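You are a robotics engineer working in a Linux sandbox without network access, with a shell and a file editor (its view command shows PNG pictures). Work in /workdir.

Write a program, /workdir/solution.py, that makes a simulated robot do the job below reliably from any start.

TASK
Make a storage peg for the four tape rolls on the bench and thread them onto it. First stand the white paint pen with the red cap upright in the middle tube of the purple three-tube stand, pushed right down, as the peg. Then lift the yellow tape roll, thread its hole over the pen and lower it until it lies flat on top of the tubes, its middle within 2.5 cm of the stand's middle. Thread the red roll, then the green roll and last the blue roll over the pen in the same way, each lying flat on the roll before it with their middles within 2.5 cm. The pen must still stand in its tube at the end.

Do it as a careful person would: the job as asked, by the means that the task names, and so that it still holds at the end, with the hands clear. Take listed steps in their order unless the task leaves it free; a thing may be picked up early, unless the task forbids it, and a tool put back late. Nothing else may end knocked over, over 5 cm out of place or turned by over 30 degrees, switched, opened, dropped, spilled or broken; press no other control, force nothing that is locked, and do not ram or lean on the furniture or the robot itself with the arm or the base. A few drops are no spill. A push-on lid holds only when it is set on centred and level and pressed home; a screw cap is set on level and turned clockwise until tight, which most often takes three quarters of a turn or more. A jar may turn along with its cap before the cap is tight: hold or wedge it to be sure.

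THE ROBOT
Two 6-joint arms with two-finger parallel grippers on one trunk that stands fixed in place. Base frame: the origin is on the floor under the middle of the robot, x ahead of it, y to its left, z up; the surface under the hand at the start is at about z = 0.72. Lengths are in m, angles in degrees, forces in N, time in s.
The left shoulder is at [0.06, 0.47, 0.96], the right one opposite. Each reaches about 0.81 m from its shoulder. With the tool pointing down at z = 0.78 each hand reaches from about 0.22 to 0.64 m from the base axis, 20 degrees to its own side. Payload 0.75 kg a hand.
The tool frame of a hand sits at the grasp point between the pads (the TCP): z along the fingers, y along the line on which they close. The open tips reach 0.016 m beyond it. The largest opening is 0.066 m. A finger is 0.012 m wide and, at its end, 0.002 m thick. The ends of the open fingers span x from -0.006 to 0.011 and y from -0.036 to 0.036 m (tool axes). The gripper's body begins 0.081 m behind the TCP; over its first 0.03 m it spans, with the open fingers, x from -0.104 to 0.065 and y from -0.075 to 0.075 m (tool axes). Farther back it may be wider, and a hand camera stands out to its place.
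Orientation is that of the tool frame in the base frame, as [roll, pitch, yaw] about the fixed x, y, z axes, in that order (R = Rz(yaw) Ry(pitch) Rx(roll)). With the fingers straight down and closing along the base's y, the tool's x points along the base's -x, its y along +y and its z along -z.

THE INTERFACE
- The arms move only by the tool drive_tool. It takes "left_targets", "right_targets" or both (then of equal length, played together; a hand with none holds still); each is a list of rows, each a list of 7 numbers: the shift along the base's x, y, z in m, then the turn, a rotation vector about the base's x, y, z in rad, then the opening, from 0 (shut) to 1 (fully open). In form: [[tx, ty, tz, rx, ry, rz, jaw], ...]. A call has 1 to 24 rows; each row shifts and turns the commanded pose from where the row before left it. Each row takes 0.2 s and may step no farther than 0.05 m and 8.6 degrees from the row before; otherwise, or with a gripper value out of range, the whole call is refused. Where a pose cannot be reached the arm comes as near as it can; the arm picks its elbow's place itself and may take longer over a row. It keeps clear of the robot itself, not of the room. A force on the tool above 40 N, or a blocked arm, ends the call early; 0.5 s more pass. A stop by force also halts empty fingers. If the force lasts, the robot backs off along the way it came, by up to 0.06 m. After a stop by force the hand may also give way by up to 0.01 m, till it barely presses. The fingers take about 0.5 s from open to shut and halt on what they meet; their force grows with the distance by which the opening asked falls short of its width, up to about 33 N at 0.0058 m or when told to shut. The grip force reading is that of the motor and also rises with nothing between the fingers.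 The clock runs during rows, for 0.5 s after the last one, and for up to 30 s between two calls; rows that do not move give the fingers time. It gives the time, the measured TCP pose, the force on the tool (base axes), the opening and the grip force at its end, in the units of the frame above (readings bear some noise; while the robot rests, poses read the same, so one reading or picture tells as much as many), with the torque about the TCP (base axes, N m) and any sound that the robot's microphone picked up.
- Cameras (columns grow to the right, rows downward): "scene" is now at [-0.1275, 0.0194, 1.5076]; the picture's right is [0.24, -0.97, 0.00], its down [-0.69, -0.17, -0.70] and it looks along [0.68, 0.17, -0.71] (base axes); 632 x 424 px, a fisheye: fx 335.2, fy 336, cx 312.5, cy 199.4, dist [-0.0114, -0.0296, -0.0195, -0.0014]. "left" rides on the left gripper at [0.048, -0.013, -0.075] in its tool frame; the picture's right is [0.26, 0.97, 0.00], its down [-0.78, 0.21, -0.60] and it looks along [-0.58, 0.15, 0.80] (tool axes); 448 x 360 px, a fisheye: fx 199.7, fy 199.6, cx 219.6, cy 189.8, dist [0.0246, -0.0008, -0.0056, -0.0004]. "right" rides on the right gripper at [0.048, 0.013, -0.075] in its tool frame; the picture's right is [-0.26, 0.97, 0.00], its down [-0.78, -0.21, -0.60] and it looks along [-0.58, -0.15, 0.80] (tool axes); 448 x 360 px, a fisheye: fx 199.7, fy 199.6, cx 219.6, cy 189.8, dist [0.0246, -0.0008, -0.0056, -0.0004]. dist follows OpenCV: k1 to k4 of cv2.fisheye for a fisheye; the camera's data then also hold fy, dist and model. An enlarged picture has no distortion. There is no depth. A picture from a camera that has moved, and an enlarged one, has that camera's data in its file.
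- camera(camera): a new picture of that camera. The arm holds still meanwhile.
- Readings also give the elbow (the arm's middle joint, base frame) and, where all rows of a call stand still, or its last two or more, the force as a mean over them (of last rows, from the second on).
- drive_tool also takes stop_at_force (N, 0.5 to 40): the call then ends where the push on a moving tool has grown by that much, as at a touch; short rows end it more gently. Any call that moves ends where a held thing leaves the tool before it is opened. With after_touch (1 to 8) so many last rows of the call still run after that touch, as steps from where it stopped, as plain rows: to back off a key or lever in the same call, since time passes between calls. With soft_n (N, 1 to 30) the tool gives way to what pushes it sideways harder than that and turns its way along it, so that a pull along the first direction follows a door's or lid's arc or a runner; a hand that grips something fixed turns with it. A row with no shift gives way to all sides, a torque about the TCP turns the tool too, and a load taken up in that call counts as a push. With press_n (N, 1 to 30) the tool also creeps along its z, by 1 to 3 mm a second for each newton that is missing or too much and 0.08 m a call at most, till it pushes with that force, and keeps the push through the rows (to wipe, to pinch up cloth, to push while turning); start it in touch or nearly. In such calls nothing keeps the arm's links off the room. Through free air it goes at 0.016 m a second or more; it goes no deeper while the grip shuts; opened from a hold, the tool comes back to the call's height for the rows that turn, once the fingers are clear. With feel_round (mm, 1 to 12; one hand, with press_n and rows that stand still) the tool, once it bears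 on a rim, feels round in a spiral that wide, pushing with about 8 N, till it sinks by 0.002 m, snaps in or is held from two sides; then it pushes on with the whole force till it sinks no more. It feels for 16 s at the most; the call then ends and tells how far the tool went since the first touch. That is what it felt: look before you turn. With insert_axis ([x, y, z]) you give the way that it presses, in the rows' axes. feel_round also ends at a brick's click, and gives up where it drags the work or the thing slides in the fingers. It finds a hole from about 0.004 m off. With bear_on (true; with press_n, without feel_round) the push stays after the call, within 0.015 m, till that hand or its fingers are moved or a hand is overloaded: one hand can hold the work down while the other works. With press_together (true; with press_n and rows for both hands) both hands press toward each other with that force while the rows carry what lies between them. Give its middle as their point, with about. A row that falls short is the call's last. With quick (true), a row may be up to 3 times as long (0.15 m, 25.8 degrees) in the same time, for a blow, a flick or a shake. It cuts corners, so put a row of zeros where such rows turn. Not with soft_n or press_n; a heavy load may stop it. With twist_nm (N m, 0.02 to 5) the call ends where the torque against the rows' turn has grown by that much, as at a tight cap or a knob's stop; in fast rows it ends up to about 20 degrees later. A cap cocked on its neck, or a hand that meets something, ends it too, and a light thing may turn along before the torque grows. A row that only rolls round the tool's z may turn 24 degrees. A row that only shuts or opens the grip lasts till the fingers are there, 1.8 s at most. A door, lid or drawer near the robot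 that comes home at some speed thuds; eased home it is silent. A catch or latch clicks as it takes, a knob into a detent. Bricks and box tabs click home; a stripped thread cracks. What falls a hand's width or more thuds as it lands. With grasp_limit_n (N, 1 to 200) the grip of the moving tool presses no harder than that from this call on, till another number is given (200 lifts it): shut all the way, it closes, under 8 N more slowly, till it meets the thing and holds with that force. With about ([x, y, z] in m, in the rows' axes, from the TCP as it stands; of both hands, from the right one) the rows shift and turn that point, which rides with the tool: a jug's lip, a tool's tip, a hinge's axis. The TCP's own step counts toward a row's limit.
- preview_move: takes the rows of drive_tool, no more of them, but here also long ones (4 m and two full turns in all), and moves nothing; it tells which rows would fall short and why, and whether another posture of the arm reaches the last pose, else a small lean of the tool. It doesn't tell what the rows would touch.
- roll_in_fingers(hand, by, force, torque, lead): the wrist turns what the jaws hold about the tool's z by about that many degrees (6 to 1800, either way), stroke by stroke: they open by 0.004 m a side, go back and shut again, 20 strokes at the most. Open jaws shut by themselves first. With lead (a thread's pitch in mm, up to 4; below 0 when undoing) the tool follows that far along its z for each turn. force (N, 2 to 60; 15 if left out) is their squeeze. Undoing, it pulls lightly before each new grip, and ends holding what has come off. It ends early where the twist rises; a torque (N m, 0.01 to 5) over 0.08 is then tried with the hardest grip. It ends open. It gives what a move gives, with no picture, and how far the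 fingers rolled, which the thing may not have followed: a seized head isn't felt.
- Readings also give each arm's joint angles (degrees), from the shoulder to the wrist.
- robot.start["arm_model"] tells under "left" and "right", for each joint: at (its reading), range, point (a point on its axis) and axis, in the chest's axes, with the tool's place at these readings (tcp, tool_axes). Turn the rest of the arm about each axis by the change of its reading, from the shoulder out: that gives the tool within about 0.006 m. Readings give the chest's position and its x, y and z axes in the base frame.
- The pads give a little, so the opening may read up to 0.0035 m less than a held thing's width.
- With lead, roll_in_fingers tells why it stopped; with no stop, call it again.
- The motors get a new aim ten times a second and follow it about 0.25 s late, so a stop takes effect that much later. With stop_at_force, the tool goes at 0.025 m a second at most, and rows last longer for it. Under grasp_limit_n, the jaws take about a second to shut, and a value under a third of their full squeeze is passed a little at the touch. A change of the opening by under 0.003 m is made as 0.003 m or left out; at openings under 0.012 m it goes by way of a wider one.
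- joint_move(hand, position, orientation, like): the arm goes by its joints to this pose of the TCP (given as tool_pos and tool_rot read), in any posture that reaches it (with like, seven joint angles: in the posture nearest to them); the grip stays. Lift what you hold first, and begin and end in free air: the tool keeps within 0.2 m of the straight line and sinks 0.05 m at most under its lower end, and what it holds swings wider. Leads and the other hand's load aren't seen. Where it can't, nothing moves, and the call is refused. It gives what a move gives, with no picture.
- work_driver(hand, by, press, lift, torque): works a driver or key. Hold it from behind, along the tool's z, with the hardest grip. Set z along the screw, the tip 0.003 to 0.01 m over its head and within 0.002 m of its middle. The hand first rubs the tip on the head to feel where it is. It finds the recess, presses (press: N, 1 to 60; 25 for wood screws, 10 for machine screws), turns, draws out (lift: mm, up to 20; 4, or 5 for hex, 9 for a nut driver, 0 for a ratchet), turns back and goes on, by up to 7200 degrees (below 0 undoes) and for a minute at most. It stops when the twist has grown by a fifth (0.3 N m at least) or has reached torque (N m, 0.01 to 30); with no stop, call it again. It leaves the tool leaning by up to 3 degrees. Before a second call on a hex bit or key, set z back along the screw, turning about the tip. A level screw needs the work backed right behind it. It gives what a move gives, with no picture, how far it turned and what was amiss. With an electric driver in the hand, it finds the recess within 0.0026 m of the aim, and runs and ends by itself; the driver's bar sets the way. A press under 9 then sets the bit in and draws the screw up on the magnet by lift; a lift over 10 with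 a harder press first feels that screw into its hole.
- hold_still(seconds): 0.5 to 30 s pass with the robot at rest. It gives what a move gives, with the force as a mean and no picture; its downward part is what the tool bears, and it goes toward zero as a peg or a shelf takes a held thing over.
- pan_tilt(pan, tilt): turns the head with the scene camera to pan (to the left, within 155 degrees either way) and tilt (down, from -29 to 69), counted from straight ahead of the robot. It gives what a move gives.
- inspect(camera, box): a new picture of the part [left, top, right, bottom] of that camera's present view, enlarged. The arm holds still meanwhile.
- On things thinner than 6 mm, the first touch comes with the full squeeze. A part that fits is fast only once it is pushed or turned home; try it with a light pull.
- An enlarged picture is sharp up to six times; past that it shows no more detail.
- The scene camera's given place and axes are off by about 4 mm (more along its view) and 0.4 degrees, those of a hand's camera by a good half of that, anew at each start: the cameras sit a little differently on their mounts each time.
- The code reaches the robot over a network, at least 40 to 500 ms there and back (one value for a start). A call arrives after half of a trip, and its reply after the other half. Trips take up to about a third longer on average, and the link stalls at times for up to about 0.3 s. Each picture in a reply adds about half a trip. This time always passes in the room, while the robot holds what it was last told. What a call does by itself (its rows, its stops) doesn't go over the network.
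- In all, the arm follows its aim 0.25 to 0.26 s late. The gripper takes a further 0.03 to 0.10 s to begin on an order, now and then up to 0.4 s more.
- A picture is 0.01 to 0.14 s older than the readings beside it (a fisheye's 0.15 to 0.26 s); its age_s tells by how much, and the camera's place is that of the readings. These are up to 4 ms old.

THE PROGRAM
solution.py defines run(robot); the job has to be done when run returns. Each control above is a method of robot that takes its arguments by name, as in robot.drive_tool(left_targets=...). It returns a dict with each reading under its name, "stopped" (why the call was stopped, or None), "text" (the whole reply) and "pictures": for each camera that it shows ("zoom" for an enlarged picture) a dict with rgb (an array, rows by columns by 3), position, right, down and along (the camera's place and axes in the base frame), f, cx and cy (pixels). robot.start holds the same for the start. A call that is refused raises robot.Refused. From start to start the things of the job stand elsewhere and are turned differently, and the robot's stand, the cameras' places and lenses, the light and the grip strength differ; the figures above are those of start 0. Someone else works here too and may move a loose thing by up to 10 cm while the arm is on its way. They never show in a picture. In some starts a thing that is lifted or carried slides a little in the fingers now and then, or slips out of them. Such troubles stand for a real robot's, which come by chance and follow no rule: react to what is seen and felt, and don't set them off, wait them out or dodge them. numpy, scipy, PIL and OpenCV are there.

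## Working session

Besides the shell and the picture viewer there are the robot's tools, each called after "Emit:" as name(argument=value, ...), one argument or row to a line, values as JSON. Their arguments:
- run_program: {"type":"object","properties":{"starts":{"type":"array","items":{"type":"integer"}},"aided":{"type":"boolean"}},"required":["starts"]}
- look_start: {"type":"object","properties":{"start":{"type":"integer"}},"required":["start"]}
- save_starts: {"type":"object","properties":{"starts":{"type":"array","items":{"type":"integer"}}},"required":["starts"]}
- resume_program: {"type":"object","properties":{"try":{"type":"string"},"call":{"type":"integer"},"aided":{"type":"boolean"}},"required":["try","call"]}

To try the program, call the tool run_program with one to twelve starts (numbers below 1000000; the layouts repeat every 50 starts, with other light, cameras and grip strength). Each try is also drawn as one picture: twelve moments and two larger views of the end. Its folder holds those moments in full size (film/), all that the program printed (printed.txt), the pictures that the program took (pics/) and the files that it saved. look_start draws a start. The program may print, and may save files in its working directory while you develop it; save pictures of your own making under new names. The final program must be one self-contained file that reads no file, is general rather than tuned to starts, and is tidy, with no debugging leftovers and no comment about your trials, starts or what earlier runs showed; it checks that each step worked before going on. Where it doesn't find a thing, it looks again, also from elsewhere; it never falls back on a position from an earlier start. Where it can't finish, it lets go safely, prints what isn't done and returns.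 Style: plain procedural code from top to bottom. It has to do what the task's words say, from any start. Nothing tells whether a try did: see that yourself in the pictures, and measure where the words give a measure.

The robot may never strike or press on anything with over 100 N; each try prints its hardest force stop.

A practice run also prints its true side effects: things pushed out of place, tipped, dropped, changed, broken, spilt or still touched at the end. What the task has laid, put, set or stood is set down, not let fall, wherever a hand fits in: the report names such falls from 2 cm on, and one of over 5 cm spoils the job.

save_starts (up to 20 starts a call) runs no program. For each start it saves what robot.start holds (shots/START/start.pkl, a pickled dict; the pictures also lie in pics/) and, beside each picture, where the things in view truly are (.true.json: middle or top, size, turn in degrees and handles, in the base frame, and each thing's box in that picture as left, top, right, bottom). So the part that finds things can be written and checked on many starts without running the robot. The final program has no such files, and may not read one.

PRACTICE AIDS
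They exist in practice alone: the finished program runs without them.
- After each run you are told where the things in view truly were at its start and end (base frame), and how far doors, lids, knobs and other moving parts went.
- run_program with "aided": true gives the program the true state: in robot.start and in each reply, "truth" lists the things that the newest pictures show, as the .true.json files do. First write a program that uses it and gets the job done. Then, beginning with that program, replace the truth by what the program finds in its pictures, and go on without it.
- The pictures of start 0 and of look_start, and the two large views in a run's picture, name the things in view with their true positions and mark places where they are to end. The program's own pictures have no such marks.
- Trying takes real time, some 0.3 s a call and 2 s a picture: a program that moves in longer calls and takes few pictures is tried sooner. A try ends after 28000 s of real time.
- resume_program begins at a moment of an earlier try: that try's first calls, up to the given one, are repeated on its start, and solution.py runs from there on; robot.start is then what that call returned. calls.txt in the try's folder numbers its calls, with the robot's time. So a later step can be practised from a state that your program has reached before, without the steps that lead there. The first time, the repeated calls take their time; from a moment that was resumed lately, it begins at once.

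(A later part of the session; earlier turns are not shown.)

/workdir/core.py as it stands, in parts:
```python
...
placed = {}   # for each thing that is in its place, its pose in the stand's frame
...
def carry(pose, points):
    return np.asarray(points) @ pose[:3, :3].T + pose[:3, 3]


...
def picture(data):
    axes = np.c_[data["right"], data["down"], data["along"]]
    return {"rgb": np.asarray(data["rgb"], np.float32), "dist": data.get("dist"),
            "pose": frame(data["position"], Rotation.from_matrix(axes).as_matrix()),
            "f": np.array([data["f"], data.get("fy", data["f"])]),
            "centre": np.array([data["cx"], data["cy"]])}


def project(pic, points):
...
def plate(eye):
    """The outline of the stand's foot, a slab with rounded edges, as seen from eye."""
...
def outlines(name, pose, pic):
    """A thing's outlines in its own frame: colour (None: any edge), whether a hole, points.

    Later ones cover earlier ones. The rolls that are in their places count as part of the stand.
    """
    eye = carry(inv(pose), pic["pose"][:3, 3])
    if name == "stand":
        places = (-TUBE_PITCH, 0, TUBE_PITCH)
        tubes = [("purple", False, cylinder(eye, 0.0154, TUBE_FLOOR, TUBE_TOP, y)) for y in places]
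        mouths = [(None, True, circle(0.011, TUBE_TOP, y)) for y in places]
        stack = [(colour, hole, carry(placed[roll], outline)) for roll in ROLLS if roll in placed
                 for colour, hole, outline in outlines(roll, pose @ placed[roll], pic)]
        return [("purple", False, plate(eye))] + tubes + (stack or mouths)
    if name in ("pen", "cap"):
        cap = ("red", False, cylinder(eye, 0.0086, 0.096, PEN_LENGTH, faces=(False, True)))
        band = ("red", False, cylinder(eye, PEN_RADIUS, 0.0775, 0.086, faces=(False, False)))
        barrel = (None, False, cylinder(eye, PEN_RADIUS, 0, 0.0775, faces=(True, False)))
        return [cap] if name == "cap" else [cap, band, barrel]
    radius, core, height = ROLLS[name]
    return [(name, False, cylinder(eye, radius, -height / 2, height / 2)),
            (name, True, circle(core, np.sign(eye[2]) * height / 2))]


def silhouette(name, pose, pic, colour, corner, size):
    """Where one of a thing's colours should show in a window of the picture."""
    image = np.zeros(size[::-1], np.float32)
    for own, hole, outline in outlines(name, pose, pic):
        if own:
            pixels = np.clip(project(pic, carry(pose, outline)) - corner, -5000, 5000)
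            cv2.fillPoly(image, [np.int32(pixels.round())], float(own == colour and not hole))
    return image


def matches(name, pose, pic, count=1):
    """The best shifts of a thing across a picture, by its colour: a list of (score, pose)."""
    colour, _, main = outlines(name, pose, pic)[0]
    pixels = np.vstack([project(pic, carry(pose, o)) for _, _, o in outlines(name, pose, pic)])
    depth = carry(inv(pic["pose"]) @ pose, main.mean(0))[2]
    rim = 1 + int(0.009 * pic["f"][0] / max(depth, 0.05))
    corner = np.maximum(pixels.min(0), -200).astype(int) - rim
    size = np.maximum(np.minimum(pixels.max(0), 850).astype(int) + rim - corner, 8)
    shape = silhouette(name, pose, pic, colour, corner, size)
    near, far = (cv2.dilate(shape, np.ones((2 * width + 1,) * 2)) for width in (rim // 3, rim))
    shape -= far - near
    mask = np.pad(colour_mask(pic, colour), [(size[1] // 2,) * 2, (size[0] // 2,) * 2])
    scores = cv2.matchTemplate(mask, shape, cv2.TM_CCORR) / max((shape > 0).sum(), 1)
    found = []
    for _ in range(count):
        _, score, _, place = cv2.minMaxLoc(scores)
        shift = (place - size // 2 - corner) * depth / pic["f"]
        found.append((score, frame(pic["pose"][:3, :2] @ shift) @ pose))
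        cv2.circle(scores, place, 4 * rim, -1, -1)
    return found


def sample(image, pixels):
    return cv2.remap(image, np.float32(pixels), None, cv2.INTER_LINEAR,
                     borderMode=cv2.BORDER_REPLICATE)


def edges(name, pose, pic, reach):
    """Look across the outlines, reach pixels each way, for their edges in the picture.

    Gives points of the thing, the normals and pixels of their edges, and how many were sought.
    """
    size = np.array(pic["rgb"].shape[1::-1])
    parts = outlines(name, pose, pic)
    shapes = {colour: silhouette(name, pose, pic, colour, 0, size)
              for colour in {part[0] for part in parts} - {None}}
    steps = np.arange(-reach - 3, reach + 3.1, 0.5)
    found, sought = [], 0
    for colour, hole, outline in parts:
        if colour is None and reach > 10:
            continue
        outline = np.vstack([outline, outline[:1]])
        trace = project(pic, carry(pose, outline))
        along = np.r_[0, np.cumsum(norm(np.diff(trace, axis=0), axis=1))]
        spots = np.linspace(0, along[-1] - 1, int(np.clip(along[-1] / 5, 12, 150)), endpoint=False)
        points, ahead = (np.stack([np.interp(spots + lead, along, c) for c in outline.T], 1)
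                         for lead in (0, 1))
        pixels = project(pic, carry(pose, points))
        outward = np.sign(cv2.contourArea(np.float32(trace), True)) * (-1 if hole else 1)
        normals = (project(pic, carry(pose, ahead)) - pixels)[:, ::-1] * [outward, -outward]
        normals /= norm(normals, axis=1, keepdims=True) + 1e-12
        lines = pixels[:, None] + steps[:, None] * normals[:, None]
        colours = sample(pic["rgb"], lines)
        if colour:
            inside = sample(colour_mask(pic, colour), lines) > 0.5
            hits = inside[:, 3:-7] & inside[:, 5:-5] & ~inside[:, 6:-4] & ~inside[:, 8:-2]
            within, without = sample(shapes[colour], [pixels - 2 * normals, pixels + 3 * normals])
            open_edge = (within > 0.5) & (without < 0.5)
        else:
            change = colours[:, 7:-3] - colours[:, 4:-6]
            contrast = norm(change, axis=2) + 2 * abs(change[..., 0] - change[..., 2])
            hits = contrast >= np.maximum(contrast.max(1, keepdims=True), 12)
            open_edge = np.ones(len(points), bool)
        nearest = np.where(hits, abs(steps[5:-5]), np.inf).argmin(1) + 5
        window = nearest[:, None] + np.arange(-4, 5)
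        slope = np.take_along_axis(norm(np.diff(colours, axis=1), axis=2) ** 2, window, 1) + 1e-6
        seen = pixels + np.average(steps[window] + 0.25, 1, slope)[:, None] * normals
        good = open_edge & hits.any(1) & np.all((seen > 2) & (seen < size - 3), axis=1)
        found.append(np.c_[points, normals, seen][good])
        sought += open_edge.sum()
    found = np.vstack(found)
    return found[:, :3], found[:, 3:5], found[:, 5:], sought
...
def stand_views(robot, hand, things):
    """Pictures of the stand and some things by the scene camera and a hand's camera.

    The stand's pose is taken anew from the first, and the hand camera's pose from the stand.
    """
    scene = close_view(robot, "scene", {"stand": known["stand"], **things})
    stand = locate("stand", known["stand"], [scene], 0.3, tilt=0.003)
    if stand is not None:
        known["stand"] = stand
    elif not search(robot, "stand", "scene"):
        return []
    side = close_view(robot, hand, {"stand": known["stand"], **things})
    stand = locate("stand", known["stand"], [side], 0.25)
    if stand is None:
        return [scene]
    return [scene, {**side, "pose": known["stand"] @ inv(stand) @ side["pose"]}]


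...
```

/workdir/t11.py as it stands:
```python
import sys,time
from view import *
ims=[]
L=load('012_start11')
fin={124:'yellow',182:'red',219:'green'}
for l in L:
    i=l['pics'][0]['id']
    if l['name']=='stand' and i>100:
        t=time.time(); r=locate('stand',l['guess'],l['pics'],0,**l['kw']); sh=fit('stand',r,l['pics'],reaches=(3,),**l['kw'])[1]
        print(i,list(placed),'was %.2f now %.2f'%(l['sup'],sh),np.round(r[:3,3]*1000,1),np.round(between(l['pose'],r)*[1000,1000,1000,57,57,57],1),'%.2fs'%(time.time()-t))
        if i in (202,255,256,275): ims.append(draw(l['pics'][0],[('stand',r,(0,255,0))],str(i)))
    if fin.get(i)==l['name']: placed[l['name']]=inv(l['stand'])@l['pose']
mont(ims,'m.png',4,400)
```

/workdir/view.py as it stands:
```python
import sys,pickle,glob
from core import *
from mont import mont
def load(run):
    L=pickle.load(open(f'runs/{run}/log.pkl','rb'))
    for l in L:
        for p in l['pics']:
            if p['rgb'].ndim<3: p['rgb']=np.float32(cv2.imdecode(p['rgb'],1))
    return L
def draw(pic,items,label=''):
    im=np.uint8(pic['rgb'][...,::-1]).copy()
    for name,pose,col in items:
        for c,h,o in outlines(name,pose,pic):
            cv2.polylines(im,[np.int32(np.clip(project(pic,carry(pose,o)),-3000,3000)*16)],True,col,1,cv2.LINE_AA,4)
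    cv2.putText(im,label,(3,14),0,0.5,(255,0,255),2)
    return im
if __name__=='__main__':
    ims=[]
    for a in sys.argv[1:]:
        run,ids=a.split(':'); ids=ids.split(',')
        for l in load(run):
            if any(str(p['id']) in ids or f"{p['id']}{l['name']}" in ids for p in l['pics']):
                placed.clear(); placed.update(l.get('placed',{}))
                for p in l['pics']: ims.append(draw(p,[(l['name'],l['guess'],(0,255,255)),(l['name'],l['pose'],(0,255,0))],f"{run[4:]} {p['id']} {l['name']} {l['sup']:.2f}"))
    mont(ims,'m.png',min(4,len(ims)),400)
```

View /workdir/m.png

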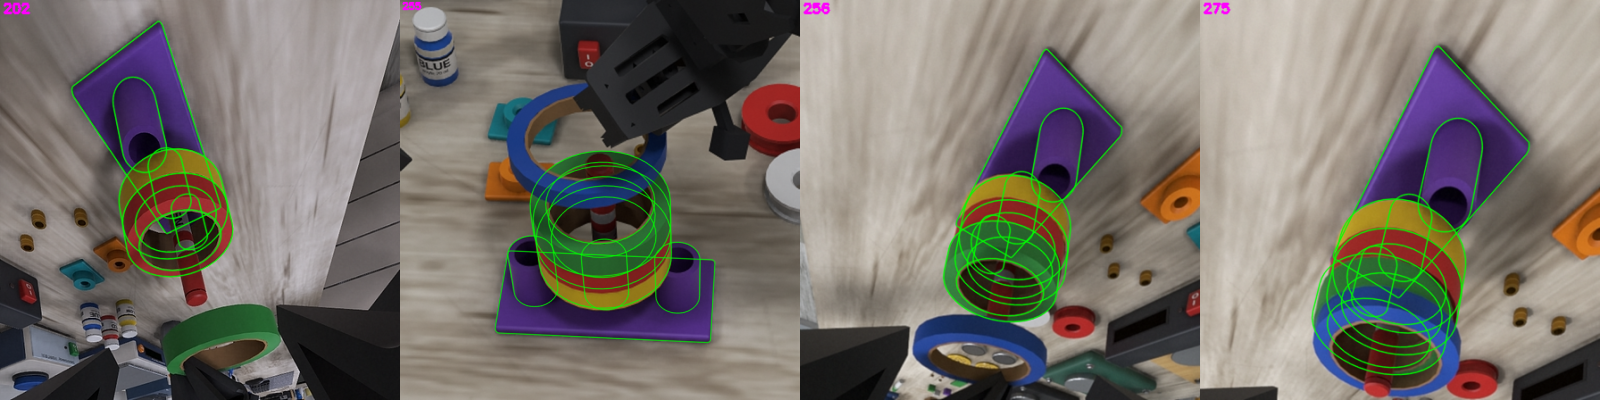

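```bash
cd /workdir && python3 - <<'E'
s=open('core.py').read()
def rep(a,b,n=1):
    global s
    assert s.count(a)==n,(a,s.count(a))
    s=s.replace(a,b)
rep('''        stack = [(colour, hole, carry(placed[roll], outline)) for roll in ROLLS if roll in placed
                 for colour, hole, outline in outlines(roll, pose @ placed[roll], pic)]
        return [("purple", False, plate(eye))] + tubes + (stack or mouths)
''','''        covers = [(roll, False, carry(placed[roll], outlines(roll, pose @ placed[roll], pic)[0][2]))
                  for roll in ROLLS if roll in placed]
        return [("purple", False, plate(eye))] + tubes + mouths + covers
''')
rep('''    Later ones cover earlier ones. The rolls that are in their places count as part of the stand.
''','''    The first has the thing's colour; those of another colour belong to what covers the thing.
''')
rep('''def silhouette(name, pose, pic, colour, corner, size):
    """Where one of a thing's colours should show in a window of the picture."""
    image = np.zeros(size[::-1], np.float32)
    for own, hole, outline in outlines(name, pose, pic):
        if own:
            pixels = np.clip(project(pic, carry(pose, outline)) - corner, -5000, 5000)
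            cv2.fillPoly(image, [np.int32(pixels.round())], float(own == colour and not hole))
    return image
''','''def silhouette(parts, pose, pic, corner, size):
    """Where the colour of a thing with these outlines should show in a window of the picture."""
    image = np.zeros(size[::-1], np.float32)
    for colour, hole, outline in parts:
        if colour:
            pixels = np.clip(project(pic, carry(pose, outline)) - corner, -5000, 5000)
            cv2.fillPoly(image, [np.int32(pixels.round())], float(colour == parts[0][0] and not hole))
    return image
''')
rep('''    colour, _, main = outlines(name, pose, pic)[0]
    pixels = np.vstack([project(pic, carry(pose, o)) for _, _, o in outlines(name, pose, pic)])
''','''    parts = outlines(name, pose, pic)
    colour, _, main = parts[0]
    pixels = np.vstack([project(pic, carry(pose, outline)) for _, _, outline in parts])
''')
rep('''    shape = silhouette(name, pose, pic, colour, corner, size)
''','''    shape = silhouette(parts, pose, pic, corner, size)
''')
rep('''    shapes = {colour: silhouette(name, pose, pic, colour, 0, size)
              for colour in {part[0] for part in parts} - {None}}
''','''    shape = silhouette(parts, pose, pic, 0, size)
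''')
rep('''        if colour is None and reach > 10:
''','''        if colour != parts[0][0] and (colour or reach > 10):
''')
rep('''        colours = sample(pic["rgb"], lines)
        if colour:''','''        colours = sample(pic["rgb"], lines)
        within, without = sample(shape, [pixels - 2 * normals, pixels + 3 * normals]) > 0.5
        if colour:''')
rep('''            within, without = sample(shapes[colour], [pixels - 2 * normals, pixels + 3 * normals])
            open_edge = (within > 0.5) & (without < 0.5)
''','''            open_edge = within & ~without
''')
rep('''            open_edge = np.ones(len(points), bool)
''','''            open_edge = within | (not hole)
''')
open('core.py','w').write(s)
E
python3 t11.py | tail -36
```

```text
147 ['yellow'] was 0.76 now 0.99 [445.7  98.4 719. ] [ 0.1 -0.   0.1 -0.  -0.2 -0. ] 0.11s
164 ['yellow'] was 0.77 now 0.99 [445.   98.2 719.5] [-0.1 -0.   0.2 -0.  -0.  -0. ] 0.10s
165 ['yellow'] was 0.59 now 1.00 [462.1  92.8 720.6] [-0.1 -0.1  0.5  0.1 -0.  -0. ] 0.08s
170 ['yellow'] was 0.79 now 0.98 [445.7  98.5 718.9] [ 0.  -0.   0.1 -0.  -0.  -0. ] 0.09s
171 ['yellow'] was 0.60 now 1.00 [461.9  93.  720.6] [-0.  -0.1  0.3  0.1 -0.  -0. ] 0.08s
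174 ['yellow'] was 0.65 now 0.99 [445.7  98.5 718.8] [-0.1 -0.   0.1 -0.   0.   0. ] 0.11s
175 ['yellow'] was 0.48 now 1.00 [461.8  92.8 721. ] [-0.  -0.1  0.2  0.1 -0.  -0. ] 0.09s
177 ['yellow'] was 0.67 now 0.99 [445.8  98.5 718.8] [-0. -0.  0.  0.  0.  0.] 0.11s
178 ['yellow'] was 0.53 now 1.00 [461.9  92.8 720.9] [-0.  -0.   0.2  0.1 -0.  -0. ] 0.09s
182 ['yellow'] was 0.69 now 0.99 [445.8  98.5 718.7] [-0. -0.  0. -0. -0. -0.] 0.11s
183 ['yellow'] was 0.53 now 1.00 [462.   92.7 721.2] [-0.  -0.1  0.4  0.1 -0.  -0. ] 0.09s
186 ['yellow', 'red'] was 0.69 now 0.99 [445.7  98.4 719.1] [-0. -0.  0.  0.  0. -0.] 0.12s
201 ['yellow', 'red'] was 0.68 now 0.99 [446.5  98.7 718.4] [-0. -0.  0.  0. -0. -0.] 0.10s
202 ['yellow', 'red'] was 0.54 now 1.00 [462.   93.  720.4] [-0.  -0.   0.1  0.  -0.  -0. ] 0.08s
204 ['yellow', 'red'] was 0.69 now 0.99 [446.2  98.6 718.6] [ 0. -0. -0.  0. -0. -0.] 0.10s
205 ['yellow', 'red'] was 0.53 now 1.00 [462.1  92.9 720.8] [ 0.  -0.   0.2  0.1 -0.  -0. ] 0.08s
207 ['yellow', 'red'] was 0.65 now 0.99 [445.8  98.5 718.9] [ 0.  0. -0. -0. -0. -0.] 0.12s
208 ['yellow', 'red'] was 0.52 now 0.99 [462.   92.5 720.6] [-0.  -0.1  0.4  0.1 -0.  -0. ] 0.09s
211 ['yellow', 'red'] was 0.66 now 0.99 [445.8  98.5 718.9] [-0.  0. -0. -0. -0.  0.] 0.11s
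212 ['yellow', 'red'] was 0.51 now 1.00 [462.   92.5 720.7] [ 0.   0.  -0.2 -0.1 -0.  -0. ] 0.09s
214 ['yellow', 'red'] was 0.63 now 0.99 [445.9  98.5 718.7] [ 0.  0. -0. -0. -0. -0.] 0.12s
215 ['yellow', 'red'] was 0.49 now 1.00 [461.9  92.4 720.8] [-0. -0.  0.  0.  0. -0.] 0.09s
219 ['yellow', 'red'] was 0.62 now 0.99 [445.7  98.4 718.9] [-0.  0.  0. -0.  0. -0.] 0.12s
220 ['yellow', 'red'] was 0.49 now 0.98 [461.9  92.7 721. ] [-0. -0.  0.  0. -0. -0.] 0.09s
223 ['yellow', 'red', 'green'] was 0.62 now 0.98 [445.7  98.4 719.1] [ 0.  0. -0.  0. -0.  0.] 0.12s
239 ['yellow', 'red', 'green'] was 0.62 now 0.98 [445.7  98.4 719. ] [-0.  0. -0.  0.  0. -0.] 0.11s
255 ['yellow', 'red', 'green'] was 0.63 now 0.98 [446.5  98.6 718.4] [ 0.  0. -0.  0. -0.  0.] 0.10s
256 ['yellow', 'red', 'green'] was 0.30 now 0.90 [462.5  87.9 726.1] [ -0.2 -15.3   2.5  -1.2   1.   -0.4] 0.09s
260 ['yellow', 'red', 'green'] was 0.64 now 0.98 [446.2  98.5 718.6] [ 0.  0. -0.  0. -0.  0.] 0.10s
261 ['yellow', 'red', 'green'] was 0.51 now 0.92 [462.8  87.8 726. ] [ 0.  -0.  -0.1  0.   0.  -0. ] 0.08s
266 ['yellow', 'red', 'green'] was 0.62 now 0.98 [445.6  98.4 719.2] [ 0.  0.  0. -0. -0. -0.] 0.12s
267 ['yellow', 'red', 'green'] was 0.47 now 0.87 [462.7  87.9 726.5] [ 0. -0. -0.  0.  0.  0.] 0.09s
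269 ['yellow', 'red', 'green'] was 0.62 now 0.99 [445.8  98.5 718.8] [ 0. -0. -0.  0. -0.  0.] 0.12s
270 ['yellow', 'red', 'green'] was 0.50 now 0.90 [462.8  88.  726.7] [ 0.  0. -0.  0. -0.  0.] 0.09s
274 ['yellow', 'red', 'green'] was 0.62 now 0.98 [445.7  98.4 719. ] [ 0. -0.  0. -0. -0. -0.] 0.12s
275 ['yellow', 'red', 'green'] was 0.29 now 0.91 [462.6  88.  726.7] [  0.2 -15.8   1.4  -0.2   0.5  -0.2] 0.09s
```

```bash
cd /workdir && sed -i 's/stand = locate("stand", known\["stand"\], \[scene\], 0.3, tilt=0.003)/stand = locate("stand", known["stand"], [scene], 0.5, tilt=0.003)/; s/stand = locate("stand", known\["stand"\], \[side\], 0.25)/stand = locate("stand", known["stand"], [side], 0.5)/' core.py && grep -n 'locate("stand"' core.py && cat core.py dbg.py > solution.py && python3 -c "import solution" && nproc
```

```text
556:    stand = locate("stand", known["stand"], [scene], 0.5, tilt=0.003)
562:    stand = locate("stand", known["stand"], [side], 0.5)
2
```

Emit:
run_program(
  starts=[6,10,23,11,16,9],
  aided=true,
)

```text
start 6: the program ran to its end; ended at 379 s after 283 calls; force stops 2, the hardest at 40 N; side effects: bud vase was pushed out of place; picture: runs/015_start6/film.png
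truly, at the start (base frame, m): paint pen middle [0.259, -0.02, 0.728], turned -90.0 degrees; paint pen stand middle well top [0.4, -0.068, 0.728], turned 90.0 degrees; tape roll middle [0.279, 0.142, 0.73], turned 64.0 degrees; assembly bench top [0.61, -0.05, 0.72], turned 0.0 degrees; tape roll middle [0.268, -0.139, 0.73], turned -83.0 degrees; tape roll middle [0.454, 0.323, 0.73], turned -180.0 degrees; masking tape middle [0.401, -0.204, 0.726], turned 0.0 degrees; printed mount middle [0.51, 0.115, 0.729], turned -88.0 degrees; paint pot cap middle [0.575, 0.225, 0.772], turned -92.0 degrees; paint pot middle [0.575, 0.225, 0.747], turned -92.0 degrees; printed mount middle [0.57, 0.12, 0.729], turned -95.0 degrees; paint pen stand middle [0.4, -0.068, 0.744], turned 90.0 degrees; paint pot cap middle [0.625, 0.195, 0.772], turned -88.0 degrees; ball bearing middle [0.505, -0.185, 0.723], turned -92.0 degrees; brass insert middle [0.575, 0.04, 0.726], turned -95.0 degrees; paint pot cap middle [0.63, 0.25, 0.772], turned -95.0 degrees
truly, at the end (base frame, m): paint pen middle [0.397, -0.068, 0.79], turned -170.0 degrees; paint pen stand middle well top [0.403, -0.065, 0.728], turned 90.0 degrees; tape roll middle [0.41, -0.069, 0.778], turned 76.0 degrees; assembly bench top [0.61, -0.05, 0.72], turned 0.0 degrees; tape roll middle [0.406, -0.066, 0.798], turned -95.0 degrees; tape roll middle [0.408, -0.064, 0.818], turned 161.0 degrees; masking tape middle [0.408, -0.063, 0.834], turned 105.0 degrees; game turret middle [0.44, 0.6, 0.748], turned -95.0 degrees; game turret middle [0.38, 0.66, 0.748], turned -88.0 degrees; printed vase middle [0.552, 0.48, 0.765], turned 0.0 degrees; leather key tag middle [0.53, -0.48, 0.722], turned -88.0 degrees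; badge front middle [0.512, -0.385, 0.723], turned -88.0 degrees; toy rocket middle [0.53, 0.62, 0.757], turned -95.0 degrees; leather key tag middle [0.58, -0.475, 0.722], turned -95.0 degrees; badge back middle [0.512, -0.3, 0.723], turned -88.0 degrees; printed vase middle [0.58, 0.323, 0.765], turned 24.0 degrees
truly, parts that move: insert press power switch turns from 0 (shut) to 24 (open) degrees: -0 at the start, -0 to -0 on the way, -0 at the end; bench scale tare button slides from 0 (shut) to 3 (open) mm: -0 at the start, -0 to -0 on the way, -0 at the end; bench scale power switch turns from 0 (shut) to 24 (open) degrees: -0 at the start, -0 to -0 on the way, -0 at the end
MEASURE [281, 282] blue sup 0.88 off [5.3 2.3 0. ] ax [0.5 0.1] dguess [5.3 2.3 0. ] tilt 0 ERR [0.3 0.3 0. ]
MEASURE [281, 282] cap sup 0.73 off [ 1.5  1.9 -0.1] ax [-8.5 -3.8] dguess [-1.2  0.3 -1.5] TRUE [-15.  -6. 115.] tilt 10 ERR [-0.7  0.3 -1.7]
<sits_well True
   #283 t378.7 l n11 p[0.3258, 0.4794, 0.9871] q[-5, -22, 0, 126, 4, 66, -21] F[14.3, 0.1, 0.8] w0.0659
<put_in_place True
Done.
............................................................................................................................................................................................................................................................................................................
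............................................................................................................................................................................................................................................................................................................
............................................................................................................................................................................................................................................................................................................
............................................................................................................................................................................................................................................................................................................
............................................................................................................................................................................................................................................................................................................
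............................................................................................................................................................................................................................................................................................................
EVENTS ['pen', 'yellow', 'red', 'green', 'blue'] ['rej-pen#9', 'rej-pen#10', 'rej-pen#11', 'rej-pen#14', 'lay_down(right)#42', 'shift_over(pen)#42', 'rej-green#181', 'pick_up(green)#181', 'TEXT#189', 'STOP#189', 'pick_up(green)#189', 'TEXT#196', 'STOP#196', 'pick_up(green)#196'] real 914 cpu 24

start 10: the program ran to its end; ended at 420 s after 322 calls; force stops 0; side effects: none; picture: runs/015_start10/film.png
truly, at the start (base frame, m): paint pen middle [0.359, 0.03, 0.728], turned -90.0 degrees; paint pen stand middle well top [0.521, -0.036, 0.728], turned 90.0 degrees; tape roll middle [0.362, 0.247, 0.73], turned 92.0 degrees; assembly bench top [0.71, 0.0, 0.72], turned 0.0 degrees; tape roll middle [0.4, -0.15, 0.73], turned 0.0 degrees; tape roll middle [0.542, 0.274, 0.73], turned 171.0 degrees; masking tape middle [0.505, -0.281, 0.726], turned 87.0 degrees; paint pen stand middle [0.521, -0.036, 0.744], turned 90.0 degrees; paint pen cap middle [0.305, 0.03, 0.728], turned -90.0 degrees; ball bearing middle [0.605, -0.135, 0.723], turned -92.0 degrees; badge back middle [0.612, -0.25, 0.723], turned -88.0 degrees; printed mount middle [0.61, 0.165, 0.729], turned -88.0 degrees; idler wheel middle [0.612, -0.05, 0.729], turned -88.0 degrees; ball bearing middle [0.645, -0.15, 0.723], turned -88.0 degrees; badge front middle [0.612, -0.335, 0.723], turned -88.0 degrees; paint pot cap middle [0.675, 0.275, 0.772], turned -92.0 degrees
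truly, at the end (base frame, m): paint pen middle [0.515, -0.036, 0.79], turned 159.0 degrees; paint pen stand middle well top [0.521, -0.036, 0.728], turned 90.0 degrees; tape roll middle [0.528, -0.04, 0.778], turned 70.0 degrees; assembly bench top [0.71, 0.0, 0.72], turned 0.0 degrees; tape roll middle [0.522, -0.034, 0.798], turned 74.0 degrees; tape roll middle [0.522, -0.036, 0.818], turned -158.0 degrees; masking tape middle [0.525, -0.035, 0.834], turned 84.0 degrees; game turret middle [0.54, 0.65, 0.748], turned -95.0 degrees; game turret middle [0.48, 0.71, 0.748], turned -88.0 degrees; sponge middle [0.44, -0.73, 0.736]; brass eyelet middle [0.6, -0.515, 0.722], turned -88.0 degrees; printed vase middle [0.652, 0.53, 0.765], turned 0.0 degrees; printed vase middle [0.651, 0.421, 0.765], turned 20.0 degrees; brass eyelet middle [0.625, -0.495, 0.722], turned -95.0 degrees; paint pen middle [0.54, -0.711, 0.728], turned 0.0 degrees; leather key tag middle [0.63, -0.43, 0.722], turned -88.0 degrees
truly, parts that move: insert press power switch turns from 0 (shut) to 24 (open) degrees: -0 at the start, -0 to -0 on the way, -0 at the end; badge press ram slides from 0 (shut) to 46 (open) mm: -0 at the start, -0 to -0 on the way, -0 at the end; arbor press ram slides from 0 (shut) to 50 (open) mm: -0 at the start, -0 to -0 on the way, -0 at the end
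   0.   0.1 -0.  -0.   0. ]
 [321] locate stand sup 0.92 [524.5 -46.6 716.1] ax[ 0.3 -0.2 57.3] d[ 1.8 -7.3 -9.4  0.3  0.8  0.6]
MEASURE [320, 321] blue sup 0.97 off [3.5 0.7 0.2] ax [0.2 0.3] dguess [3.5 0.7 0.2] tilt 0 ERR [-0.5 -0.3  0.2]
MEASURE [320, 321] cap sup 0.79 off [3.1 1.6 0.3] ax [-9.1 -1.7] dguess [-0.2  0.1 -0.6] TRUE [-14.  -2. 115.] tilt 9 ERR [-1.2  0.3 -1.2]
<sits_well True
   #322 t419.5 l n12 p[0.3317, 0.4812, 0.988] q[-5, -21, 0, 126, 4, 66, -22] F[12.0, 0.5, 1.3] w0.0655
<put_in_place True
Done.
............................................................................................................................................................................................................................................................................................................
............................................................................................................................................................................................................................................................................................................
............................................................................................................................................................................................................................................................................................................
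............................................................................................................................................................................................................................................................................................................
............................................................................................................................................................................................................................................................................................................
............................................................................................................................................................................................................................................................................................................
EVENTS ['pen', 'yellow', 'red', 'green', 'blue'] ['lower(yellow)#73', 'lay_down(left)#85', 'bring(yellow)#85', 'rej-yellow#87', 'sits_well(yellow)#88'] real 1028 cpu 24

start 23: the program ran to its end; ended at 282 s after 228 calls; force stops 0; side effects: none; picture: runs/015_start23/film.png
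truly, at the start (base frame, m): paint pen middle [0.359, 0.08, 0.728], turned -90.0 degrees; paint pen stand middle well top [0.518, 0.115, 0.728], turned 90.0 degrees; tape roll middle [0.392, 0.294, 0.73], turned -66.0 degrees; assembly bench top [0.71, 0.05, 0.72], turned 0.0 degrees; tape roll middle [0.4, -0.1, 0.73], turned 0.0 degrees; tape roll middle [0.526, 0.374, 0.73], turned -31.0 degrees; masking tape middle [0.515, -0.188, 0.726], turned 83.0 degrees; printed mount middle [0.61, 0.215, 0.729], turned -88.0 degrees; paint pot cap middle [0.675, 0.325, 0.772], turned -92.0 degrees; paint pen stand middle [0.518, 0.115, 0.744], turned 90.0 degrees; paint pen cap middle [0.305, 0.08, 0.728], turned -90.0 degrees; paint pot middle [0.675, 0.325, 0.747], turned -92.0 degrees; printed mount middle [0.67, 0.22, 0.729], turned -95.0 degrees; paint pot cap middle [0.725, 0.295, 0.772], turned -88.0 degrees; paint pot cap middle [0.73, 0.35, 0.772], turned -95.0 degrees; printed vase middle [0.651, 0.471, 0.765], turned 20.0 degrees
truly, at the end (base frame, m): paint pen middle [0.52, 0.113, 0.789], turned 13.0 degrees; paint pen stand middle well top [0.519, 0.115, 0.728], turned 90.0 degrees; tape roll middle [0.519, 0.114, 0.778], turned -57.0 degrees; assembly bench top [0.71, 0.05, 0.72], turned 0.0 degrees; tape roll middle [0.517, 0.114, 0.798], turned -31.0 degrees; tape roll middle [0.518, 0.112, 0.818], turned -39.0 degrees; masking tape middle [0.525, 0.121, 0.834], turned 64.0 degrees; sponge middle [0.44, -0.68, 0.736]; game turret middle [0.54, 0.7, 0.748], turned -95.0 degrees; paint pen middle [0.54, -0.661, 0.728], turned 0.0 degrees; printed vase middle [0.651, 0.471, 0.765], turned 20.0 degrees; game turret middle [0.48, 0.76, 0.748], turned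 -88.0 degrees; printed vase middle [0.652, 0.58, 0.765], turned 0.0 degrees; test cube middle [0.63, -0.57, 0.73], turned -88.0 degrees; leather key tag middle [0.63, -0.38, 0.722], turned -88.0 degrees; paint pen cap middle [0.54, -0.715, 0.729], turned 0.0 degrees
truly, parts that move: insert press power switch turns from 0 (shut) to 24 (open) degrees: -0 at the start, -0 to -0 on the way, -0 at the end; bench scale tare button slides from 0 (shut) to 3 (open) mm: -0 at the start, -0 to -0 on the way, -0 at the end
['blue', 'left'] call 225
 [226] locate stand sup 0.99 [514.6 111.6 724. ] ax[-0.5  0.2 57.3] d[-0.  -0.1  0.2 -0.  -0.  -0.1]
 [227] locate stand sup 0.97 [517.9 104.5 727.4] ax[ 2.4  2.6 57.2] d[ 3.3 -7.   3.4 -2.4  3.   1.4]
MEASURE [226, 227] blue sup 0.97 off [5.5 6.2 0.1] ax [0.1 0.3] dguess [5.5 6.2 0.1] tilt 0 ERR [-0.5  0.2  0.1]
MEASURE [226, 227] cap sup 1.00 off [ 1.3 -1.8 -0.9] ax [-1.  0.] dguess [ 0.6 -0.3  0.1] TRUE [  1.  -2. 115.] tilt 0 ERR [-1.7  0.3 -0.9]
<sits_well True
   #228 t282.1 l n11 p[0.3308, 0.4769, 0.9832] q[-4, -20, 0, 126, 4, 65, -21] F[13.5, 0.1, 1.0] w0.0658
<put_in_place True
Done.
............................................................................................................................................................................................................................................................................................................
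............................................................................................................................................................................................................................................................................................................
............................................................................................................................................................................................................................................................................................................
............................................................................................................................................................................................................................................................................................................
............................................................................................................................................................................................................................................................................................................
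............................................................................................................................................................................................................................................................................................................
EVENTS ['pen', 'yellow', 'red', 'green', 'blue'] [] real 785 cpu 18

start 11: the program ran to its end; ended at 372 s after 236 calls; force stops 0; side effects: none; picture: runs/015_start11/film.png
truly, at the start (base frame, m): paint pen middle [0.309, 0.03, 0.728], turned -90.0 degrees; paint pen stand middle well top [0.455, 0.09, 0.728], turned 90.0 degrees; tape roll middle [0.316, 0.23, 0.73], turned -174.0 degrees; assembly bench top [0.66, 0.0, 0.72], turned 0.0 degrees; tape roll middle [0.31, -0.042, 0.73], turned 5.0 degrees; tape roll middle [0.515, 0.269, 0.73], turned -40.0 degrees; masking tape middle [0.45, -0.2, 0.726], turned 0.0 degrees; ball bearing middle [0.555, -0.135, 0.723], turned -92.0 degrees; idler wheel middle [0.562, -0.05, 0.729], turned -88.0 degrees; ball bearing middle [0.595, -0.15, 0.723], turned -88.0 degrees; paint pen stand middle [0.455, 0.09, 0.744], turned 90.0 degrees; paint pen cap middle [0.255, 0.03, 0.728], turned -90.0 degrees; badge back middle [0.562, -0.25, 0.723], turned -88.0 degrees; ball bearing middle [0.63, -0.13, 0.723], turned -95.0 degrees; paint pot cap middle [0.625, 0.275, 0.772], turned -92.0 degrees; idler wheel middle [0.63, -0.03, 0.729], turned -95.0 degrees
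truly, at the end (base frame, m): paint pen middle [0.454, 0.088, 0.789], turned 5.0 degrees; paint pen stand middle well top [0.455, 0.09, 0.728], turned 90.0 degrees; tape roll middle [0.452, 0.089, 0.778], turned -173.0 degrees; assembly bench top [0.66, 0.0, 0.72], turned 0.0 degrees; tape roll middle [0.454, 0.088, 0.798], turned -55.0 degrees; tape roll middle [0.453, 0.089, 0.818], turned -56.0 degrees; masking tape middle [0.46, 0.092, 0.834], turned 67.0 degrees; game turret middle [0.49, 0.65, 0.748], turned -95.0 degrees; game turret middle [0.43, 0.71, 0.748], turned -88.0 degrees; printed vase middle [0.602, 0.53, 0.765], turned 0.0 degrees; printed vase middle [0.601, 0.421, 0.765], turned 20.0 degrees; sponge middle [0.39, -0.73, 0.736]; leather key tag middle [0.58, -0.43, 0.722], turned -88.0 degrees; badge front middle [0.562, -0.335, 0.723], turned -88.0 degrees; paint pen middle [0.49, -0.711, 0.728], turned 0.0 degrees; toy rocket middle [0.58, 0.67, 0.757], turned -95.0 degrees
truly, parts that move: insert press power switch turns from 0 (shut) to 24 (open) degrees: -0 at the start, -0 to -0 on the way, -0 at the end
te stand sup 0.99 [445.5  98.4 719. ] ax[-0.2 -0.3 57.3] d[ 0. -0. -0.  0. -0. -0.]
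 [235] locate stand sup 0.60 [460.1  96.5 740.8] ax[-0.8  0.2 57.3] d[14.6 -1.9 21.8 -0.5 -0.6  2.1]
MEASURE [234, 235] blue sup 0.68 off [ 8.8  2.6 -3.7] ax [ 0.5 -0.3] dguess [ 8.8  2.6 -3.7] tilt 0 ERR [ 3.8  0.6 -3.7]
MEASURE [234, 235] cap sup 0.84 off [ 1.8 -0.6 -3.9] ax [-0.2 -0.6] dguess [ 3.4  0.5 -3.4] TRUE [ -1.  -2. 115.] tilt 0 ERR [ 2.5  0.1 -3.9]
<sits_well True
   #236 t372.1 l n11 p[0.3296, 0.4789, 0.9791] q[-4, -20, 0, 127, 3, 65, -21] F[14.1, -0.1, 0.4] w0.066
<put_in_place True
Done.
............................................................................................................................................................................................................................................................................................................
............................................................................................................................................................................................................................................................................................................
............................................................................................................................................................................................................................................................................................................
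............................................................................................................................................................................................................................................................................................................
............................................................................................................................................................................................................................................................................................................
............................................................................................................................................................................................................................................................................................................
EVENTS ['pen', 'yellow', 'red', 'green', 'blue'] ['rej-red#105', 'pick_up(red)#105'] real 801 cpu 20

start 16: the program ran to its end; ended at 429 s after 306 calls; force stops 0; side effects: none; picture: runs/015_start16/film.png
truly, at the start (base frame, m): paint pen middle [0.259, 0.03, 0.728], turned -90.0 degrees; paint pen stand middle well top [0.409, -0.039, 0.728], turned 90.0 degrees; tape roll middle [0.303, 0.244, 0.73], turned -91.0 degrees; assembly bench top [0.61, 0.0, 0.72], turned 0.0 degrees; tape roll middle [0.3, -0.15, 0.73], turned 0.0 degrees; tape roll middle [0.35, 0.369, 0.73], turned -148.0 degrees; masking tape middle [0.418, -0.207, 0.726], turned -91.0 degrees; paint pen stand middle [0.409, -0.039, 0.744], turned 90.0 degrees; ball bearing middle [0.505, -0.135, 0.723], turned -92.0 degrees; badge back middle [0.512, -0.25, 0.723], turned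 -88.0 degrees; ball bearing middle [0.545, -0.15, 0.723], turned -88.0 degrees; idler wheel middle [0.512, -0.05, 0.729], turned -88.0 degrees; ball bearing middle [0.58, -0.13, 0.723], turned -95.0 degrees; badge back middle [0.58, -0.24, 0.723], turned -95.0 degrees; badge front middle [0.512, -0.335, 0.723], turned -88.0 degrees; printed mount middle [0.51, 0.165, 0.729], turned -88.0 degrees
truly, at the end (base frame, m): paint pen middle [0.412, -0.042, 0.789], turned -172.0 degrees; paint pen stand middle well top [0.41, -0.04, 0.728], turned 90.0 degrees; tape roll middle [0.407, -0.037, 0.778], turned -86.0 degrees; assembly bench top [0.61, 0.0, 0.72], turned 0.0 degrees; tape roll middle [0.413, -0.04, 0.798], turned -5.0 degrees; tape roll middle [0.411, -0.042, 0.818], turned -142.0 degrees; masking tape middle [0.41, -0.041, 0.834], turned 9.0 degrees; game turret middle [0.44, 0.65, 0.748], turned -95.0 degrees; printed vase middle [0.552, 0.53, 0.765], turned 0.0 degrees; printed vase middle [0.551, 0.421, 0.765], turned 20.0 degrees; game turret middle [0.38, 0.71, 0.748], turned -88.0 degrees; leather key tag middle [0.53, -0.43, 0.722], turned -88.0 degrees; badge front middle [0.512, -0.335, 0.723], turned -88.0 degrees; test cube middle [0.53, -0.62, 0.73], turned -88.0 degrees; sponge middle [0.34, -0.73, 0.736]; paint pen middle [0.44, -0.711, 0.728], turned 0.0 degrees
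truly, parts that move: bench scale tare button slides from 0 (shut) to 3 (open) mm: -0 at the start, -0 to -0 on the way, -0 at the end; insert press power switch turns from 0 (shut) to 24 (open) degrees: -0 at the start, -0 to -0 on the way, -0 at the end
 [ 1.4 -0.1  0.1]
MEASURE [304, 305] cap sup 0.91 off [ 1.6 -2.  -0.1] ax [-0.6  0. ] dguess [-0.2  0.2 -0.3] TRUE [  2.  -2. 115.] tilt 0 ERR [-1.5  0.  -0.1]
<sits_well True
   #306 t429.4 l n11 p[0.3327, 0.478, 0.986] q[-4, -20, 0, 126, 4, 66, -21] F[11.4, 1.2, 0.8] w0.066
<put_in_place True
Done.
............................................................................................................................................................................................................................................................................................................
............................................................................................................................................................................................................................................................................................................
............................................................................................................................................................................................................................................................................................................
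............................................................................................................................................................................................................................................................................................................
............................................................................................................................................................................................................................................................................................................
............................................................................................................................................................................................................................................................................................................
EVENTS ['pen', 'yellow', 'red', 'green', 'blue'] ['rej-pen#9', 'rej-pen#10', 'rej-pen#11', 'rej-pen#14', 'rej-pen#15', 'rej-pen#16', 'TEXT#35', 'STOP#35', 'lay_down(left)#37', 'shift_over(pen)#37', 'rej-pen#43', 'rej-pen#44', 'rej-pen#45', 'rej-pen#48', 'lay_down(left)#72', 'shift_over(pen)#72', 'TEXT#180', 'STOP#180', 'bring(red)#180', 'rej-red#183', 'sits_well(red)#184'] real 888 cpu 25

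start 9: the program ran to its end; ended at 372 s after 222 calls; force stops 0; side effects: none; picture: runs/015_start9/film.png
truly, at the start (base frame, m): paint pen middle [0.359, 0.08, 0.728], turned -90.0 degrees; paint pen stand middle well top [0.5, 0.103, 0.728], turned 90.0 degrees; tape roll middle [0.41, 0.285, 0.73], turned 177.0 degrees; assembly bench top [0.71, 0.05, 0.72], turned 0.0 degrees; tape roll middle [0.38, -0.028, 0.73], turned 96.0 degrees; tape roll middle [0.462, 0.427, 0.73], turned 158.0 degrees; masking tape middle [0.5, -0.15, 0.726], turned 0.0 degrees; paint pen cap middle [0.305, 0.08, 0.728], turned -90.0 degrees; paint pot cap middle [0.675, 0.325, 0.772], turned -92.0 degrees; paint pen stand middle [0.5, 0.103, 0.744], turned 90.0 degrees; printed mount middle [0.61, 0.215, 0.729], turned -88.0 degrees; paint pot middle [0.675, 0.325, 0.747], turned -92.0 degrees; printed vase middle [0.651, 0.471, 0.765], turned 20.0 degrees; paint pot cap middle [0.725, 0.295, 0.772], turned -88.0 degrees; printed mount middle [0.67, 0.22, 0.729], turned -95.0 degrees; ball bearing middle [0.605, -0.085, 0.723], turned -92.0 degrees
truly, at the end (base frame, m): paint pen middle [0.496, 0.099, 0.79], turned 18.0 degrees; paint pen stand middle well top [0.501, 0.103, 0.728], turned 90.0 degrees; tape roll middle [0.505, 0.101, 0.778], turned 172.0 degrees; assembly bench top [0.71, 0.05, 0.72], turned 0.0 degrees; tape roll middle [0.503, 0.102, 0.798], turned 35.0 degrees; tape roll middle [0.504, 0.102, 0.818], turned 131.0 degrees; masking tape middle [0.505, 0.103, 0.834], turned -27.0 degrees; sponge middle [0.44, -0.68, 0.736]; game turret middle [0.54, 0.7, 0.748], turned -95.0 degrees; paint pen middle [0.54, -0.661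, 0.728], turned 0.0 degrees; printed vase middle [0.651, 0.471, 0.765], turned 20.0 degrees; game turret middle [0.48, 0.76, 0.748], turned -88.0 degrees; printed vase middle [0.652, 0.58, 0.765], turned 0.0 degrees; test cube middle [0.63, -0.57, 0.73], turned -88.0 degrees; leather key tag middle [0.63, -0.38, 0.722], turned -88.0 degrees; paint pen cap middle [0.54, -0.715, 0.729], turned 0.0 degrees
truly, parts that move: insert press power switch turns from 0 (shut) to 24 (open) degrees: -0 at the start, -0 to -0 on the way, -0 at the end; insert press ram slides from 0 (shut) to 58 (open) mm: -0 at the start, -0 to -0 on the way, -0 at the end
ue', 'left'] call 219
 [220] locate stand sup 0.98 [505.9 100.8 724.7] ax[-0.7  0.3 57.3] d[ 0.4  0.1 -0.4  0.  -0.   0. ]
 [221] locate stand sup 0.93 [494.4 107.2 710.8] ax[ 1.1 -1.3 57.3] d[-11.5   6.4 -13.8   1.6   1.8   0.8]
MEASURE [220, 221] blue sup 0.97 off [3.7 0.1 0.4] ax [-0.1  0.4] dguess [3.7 0.1 0.4] tilt 0 ERR [-0.3  0.1  0.4]
MEASURE [220, 221] cap sup 0.87 off [3.3 0.7 0.3] ax [-8.7 -4.1] dguess [1.9 0.9 0.5] TRUE [-13.  -8. 115.] tilt 9 ERR [-1.3  0.5 -1.3]
<sits_well True
   #222 t371.3 l n11 p[0.3301, 0.4785, 0.9821] q[-4, -20, 0, 126, 3, 65, -21] F[13.1, 0.4, 1.4] w0.0655
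<put_in_place True
Done.
............................................................................................................................................................................................................................................................................................................
............................................................................................................................................................................................................................................................................................................
............................................................................................................................................................................................................................................................................................................
............................................................................................................................................................................................................................................................................................................
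............................................................................................................................................................................................................................................................................................................
............................................................................................................................................................................................................................................................................................................
EVENTS ['pen', 'yellow', 'red', 'green', 'blue'] [] real 850 cpu 18
```

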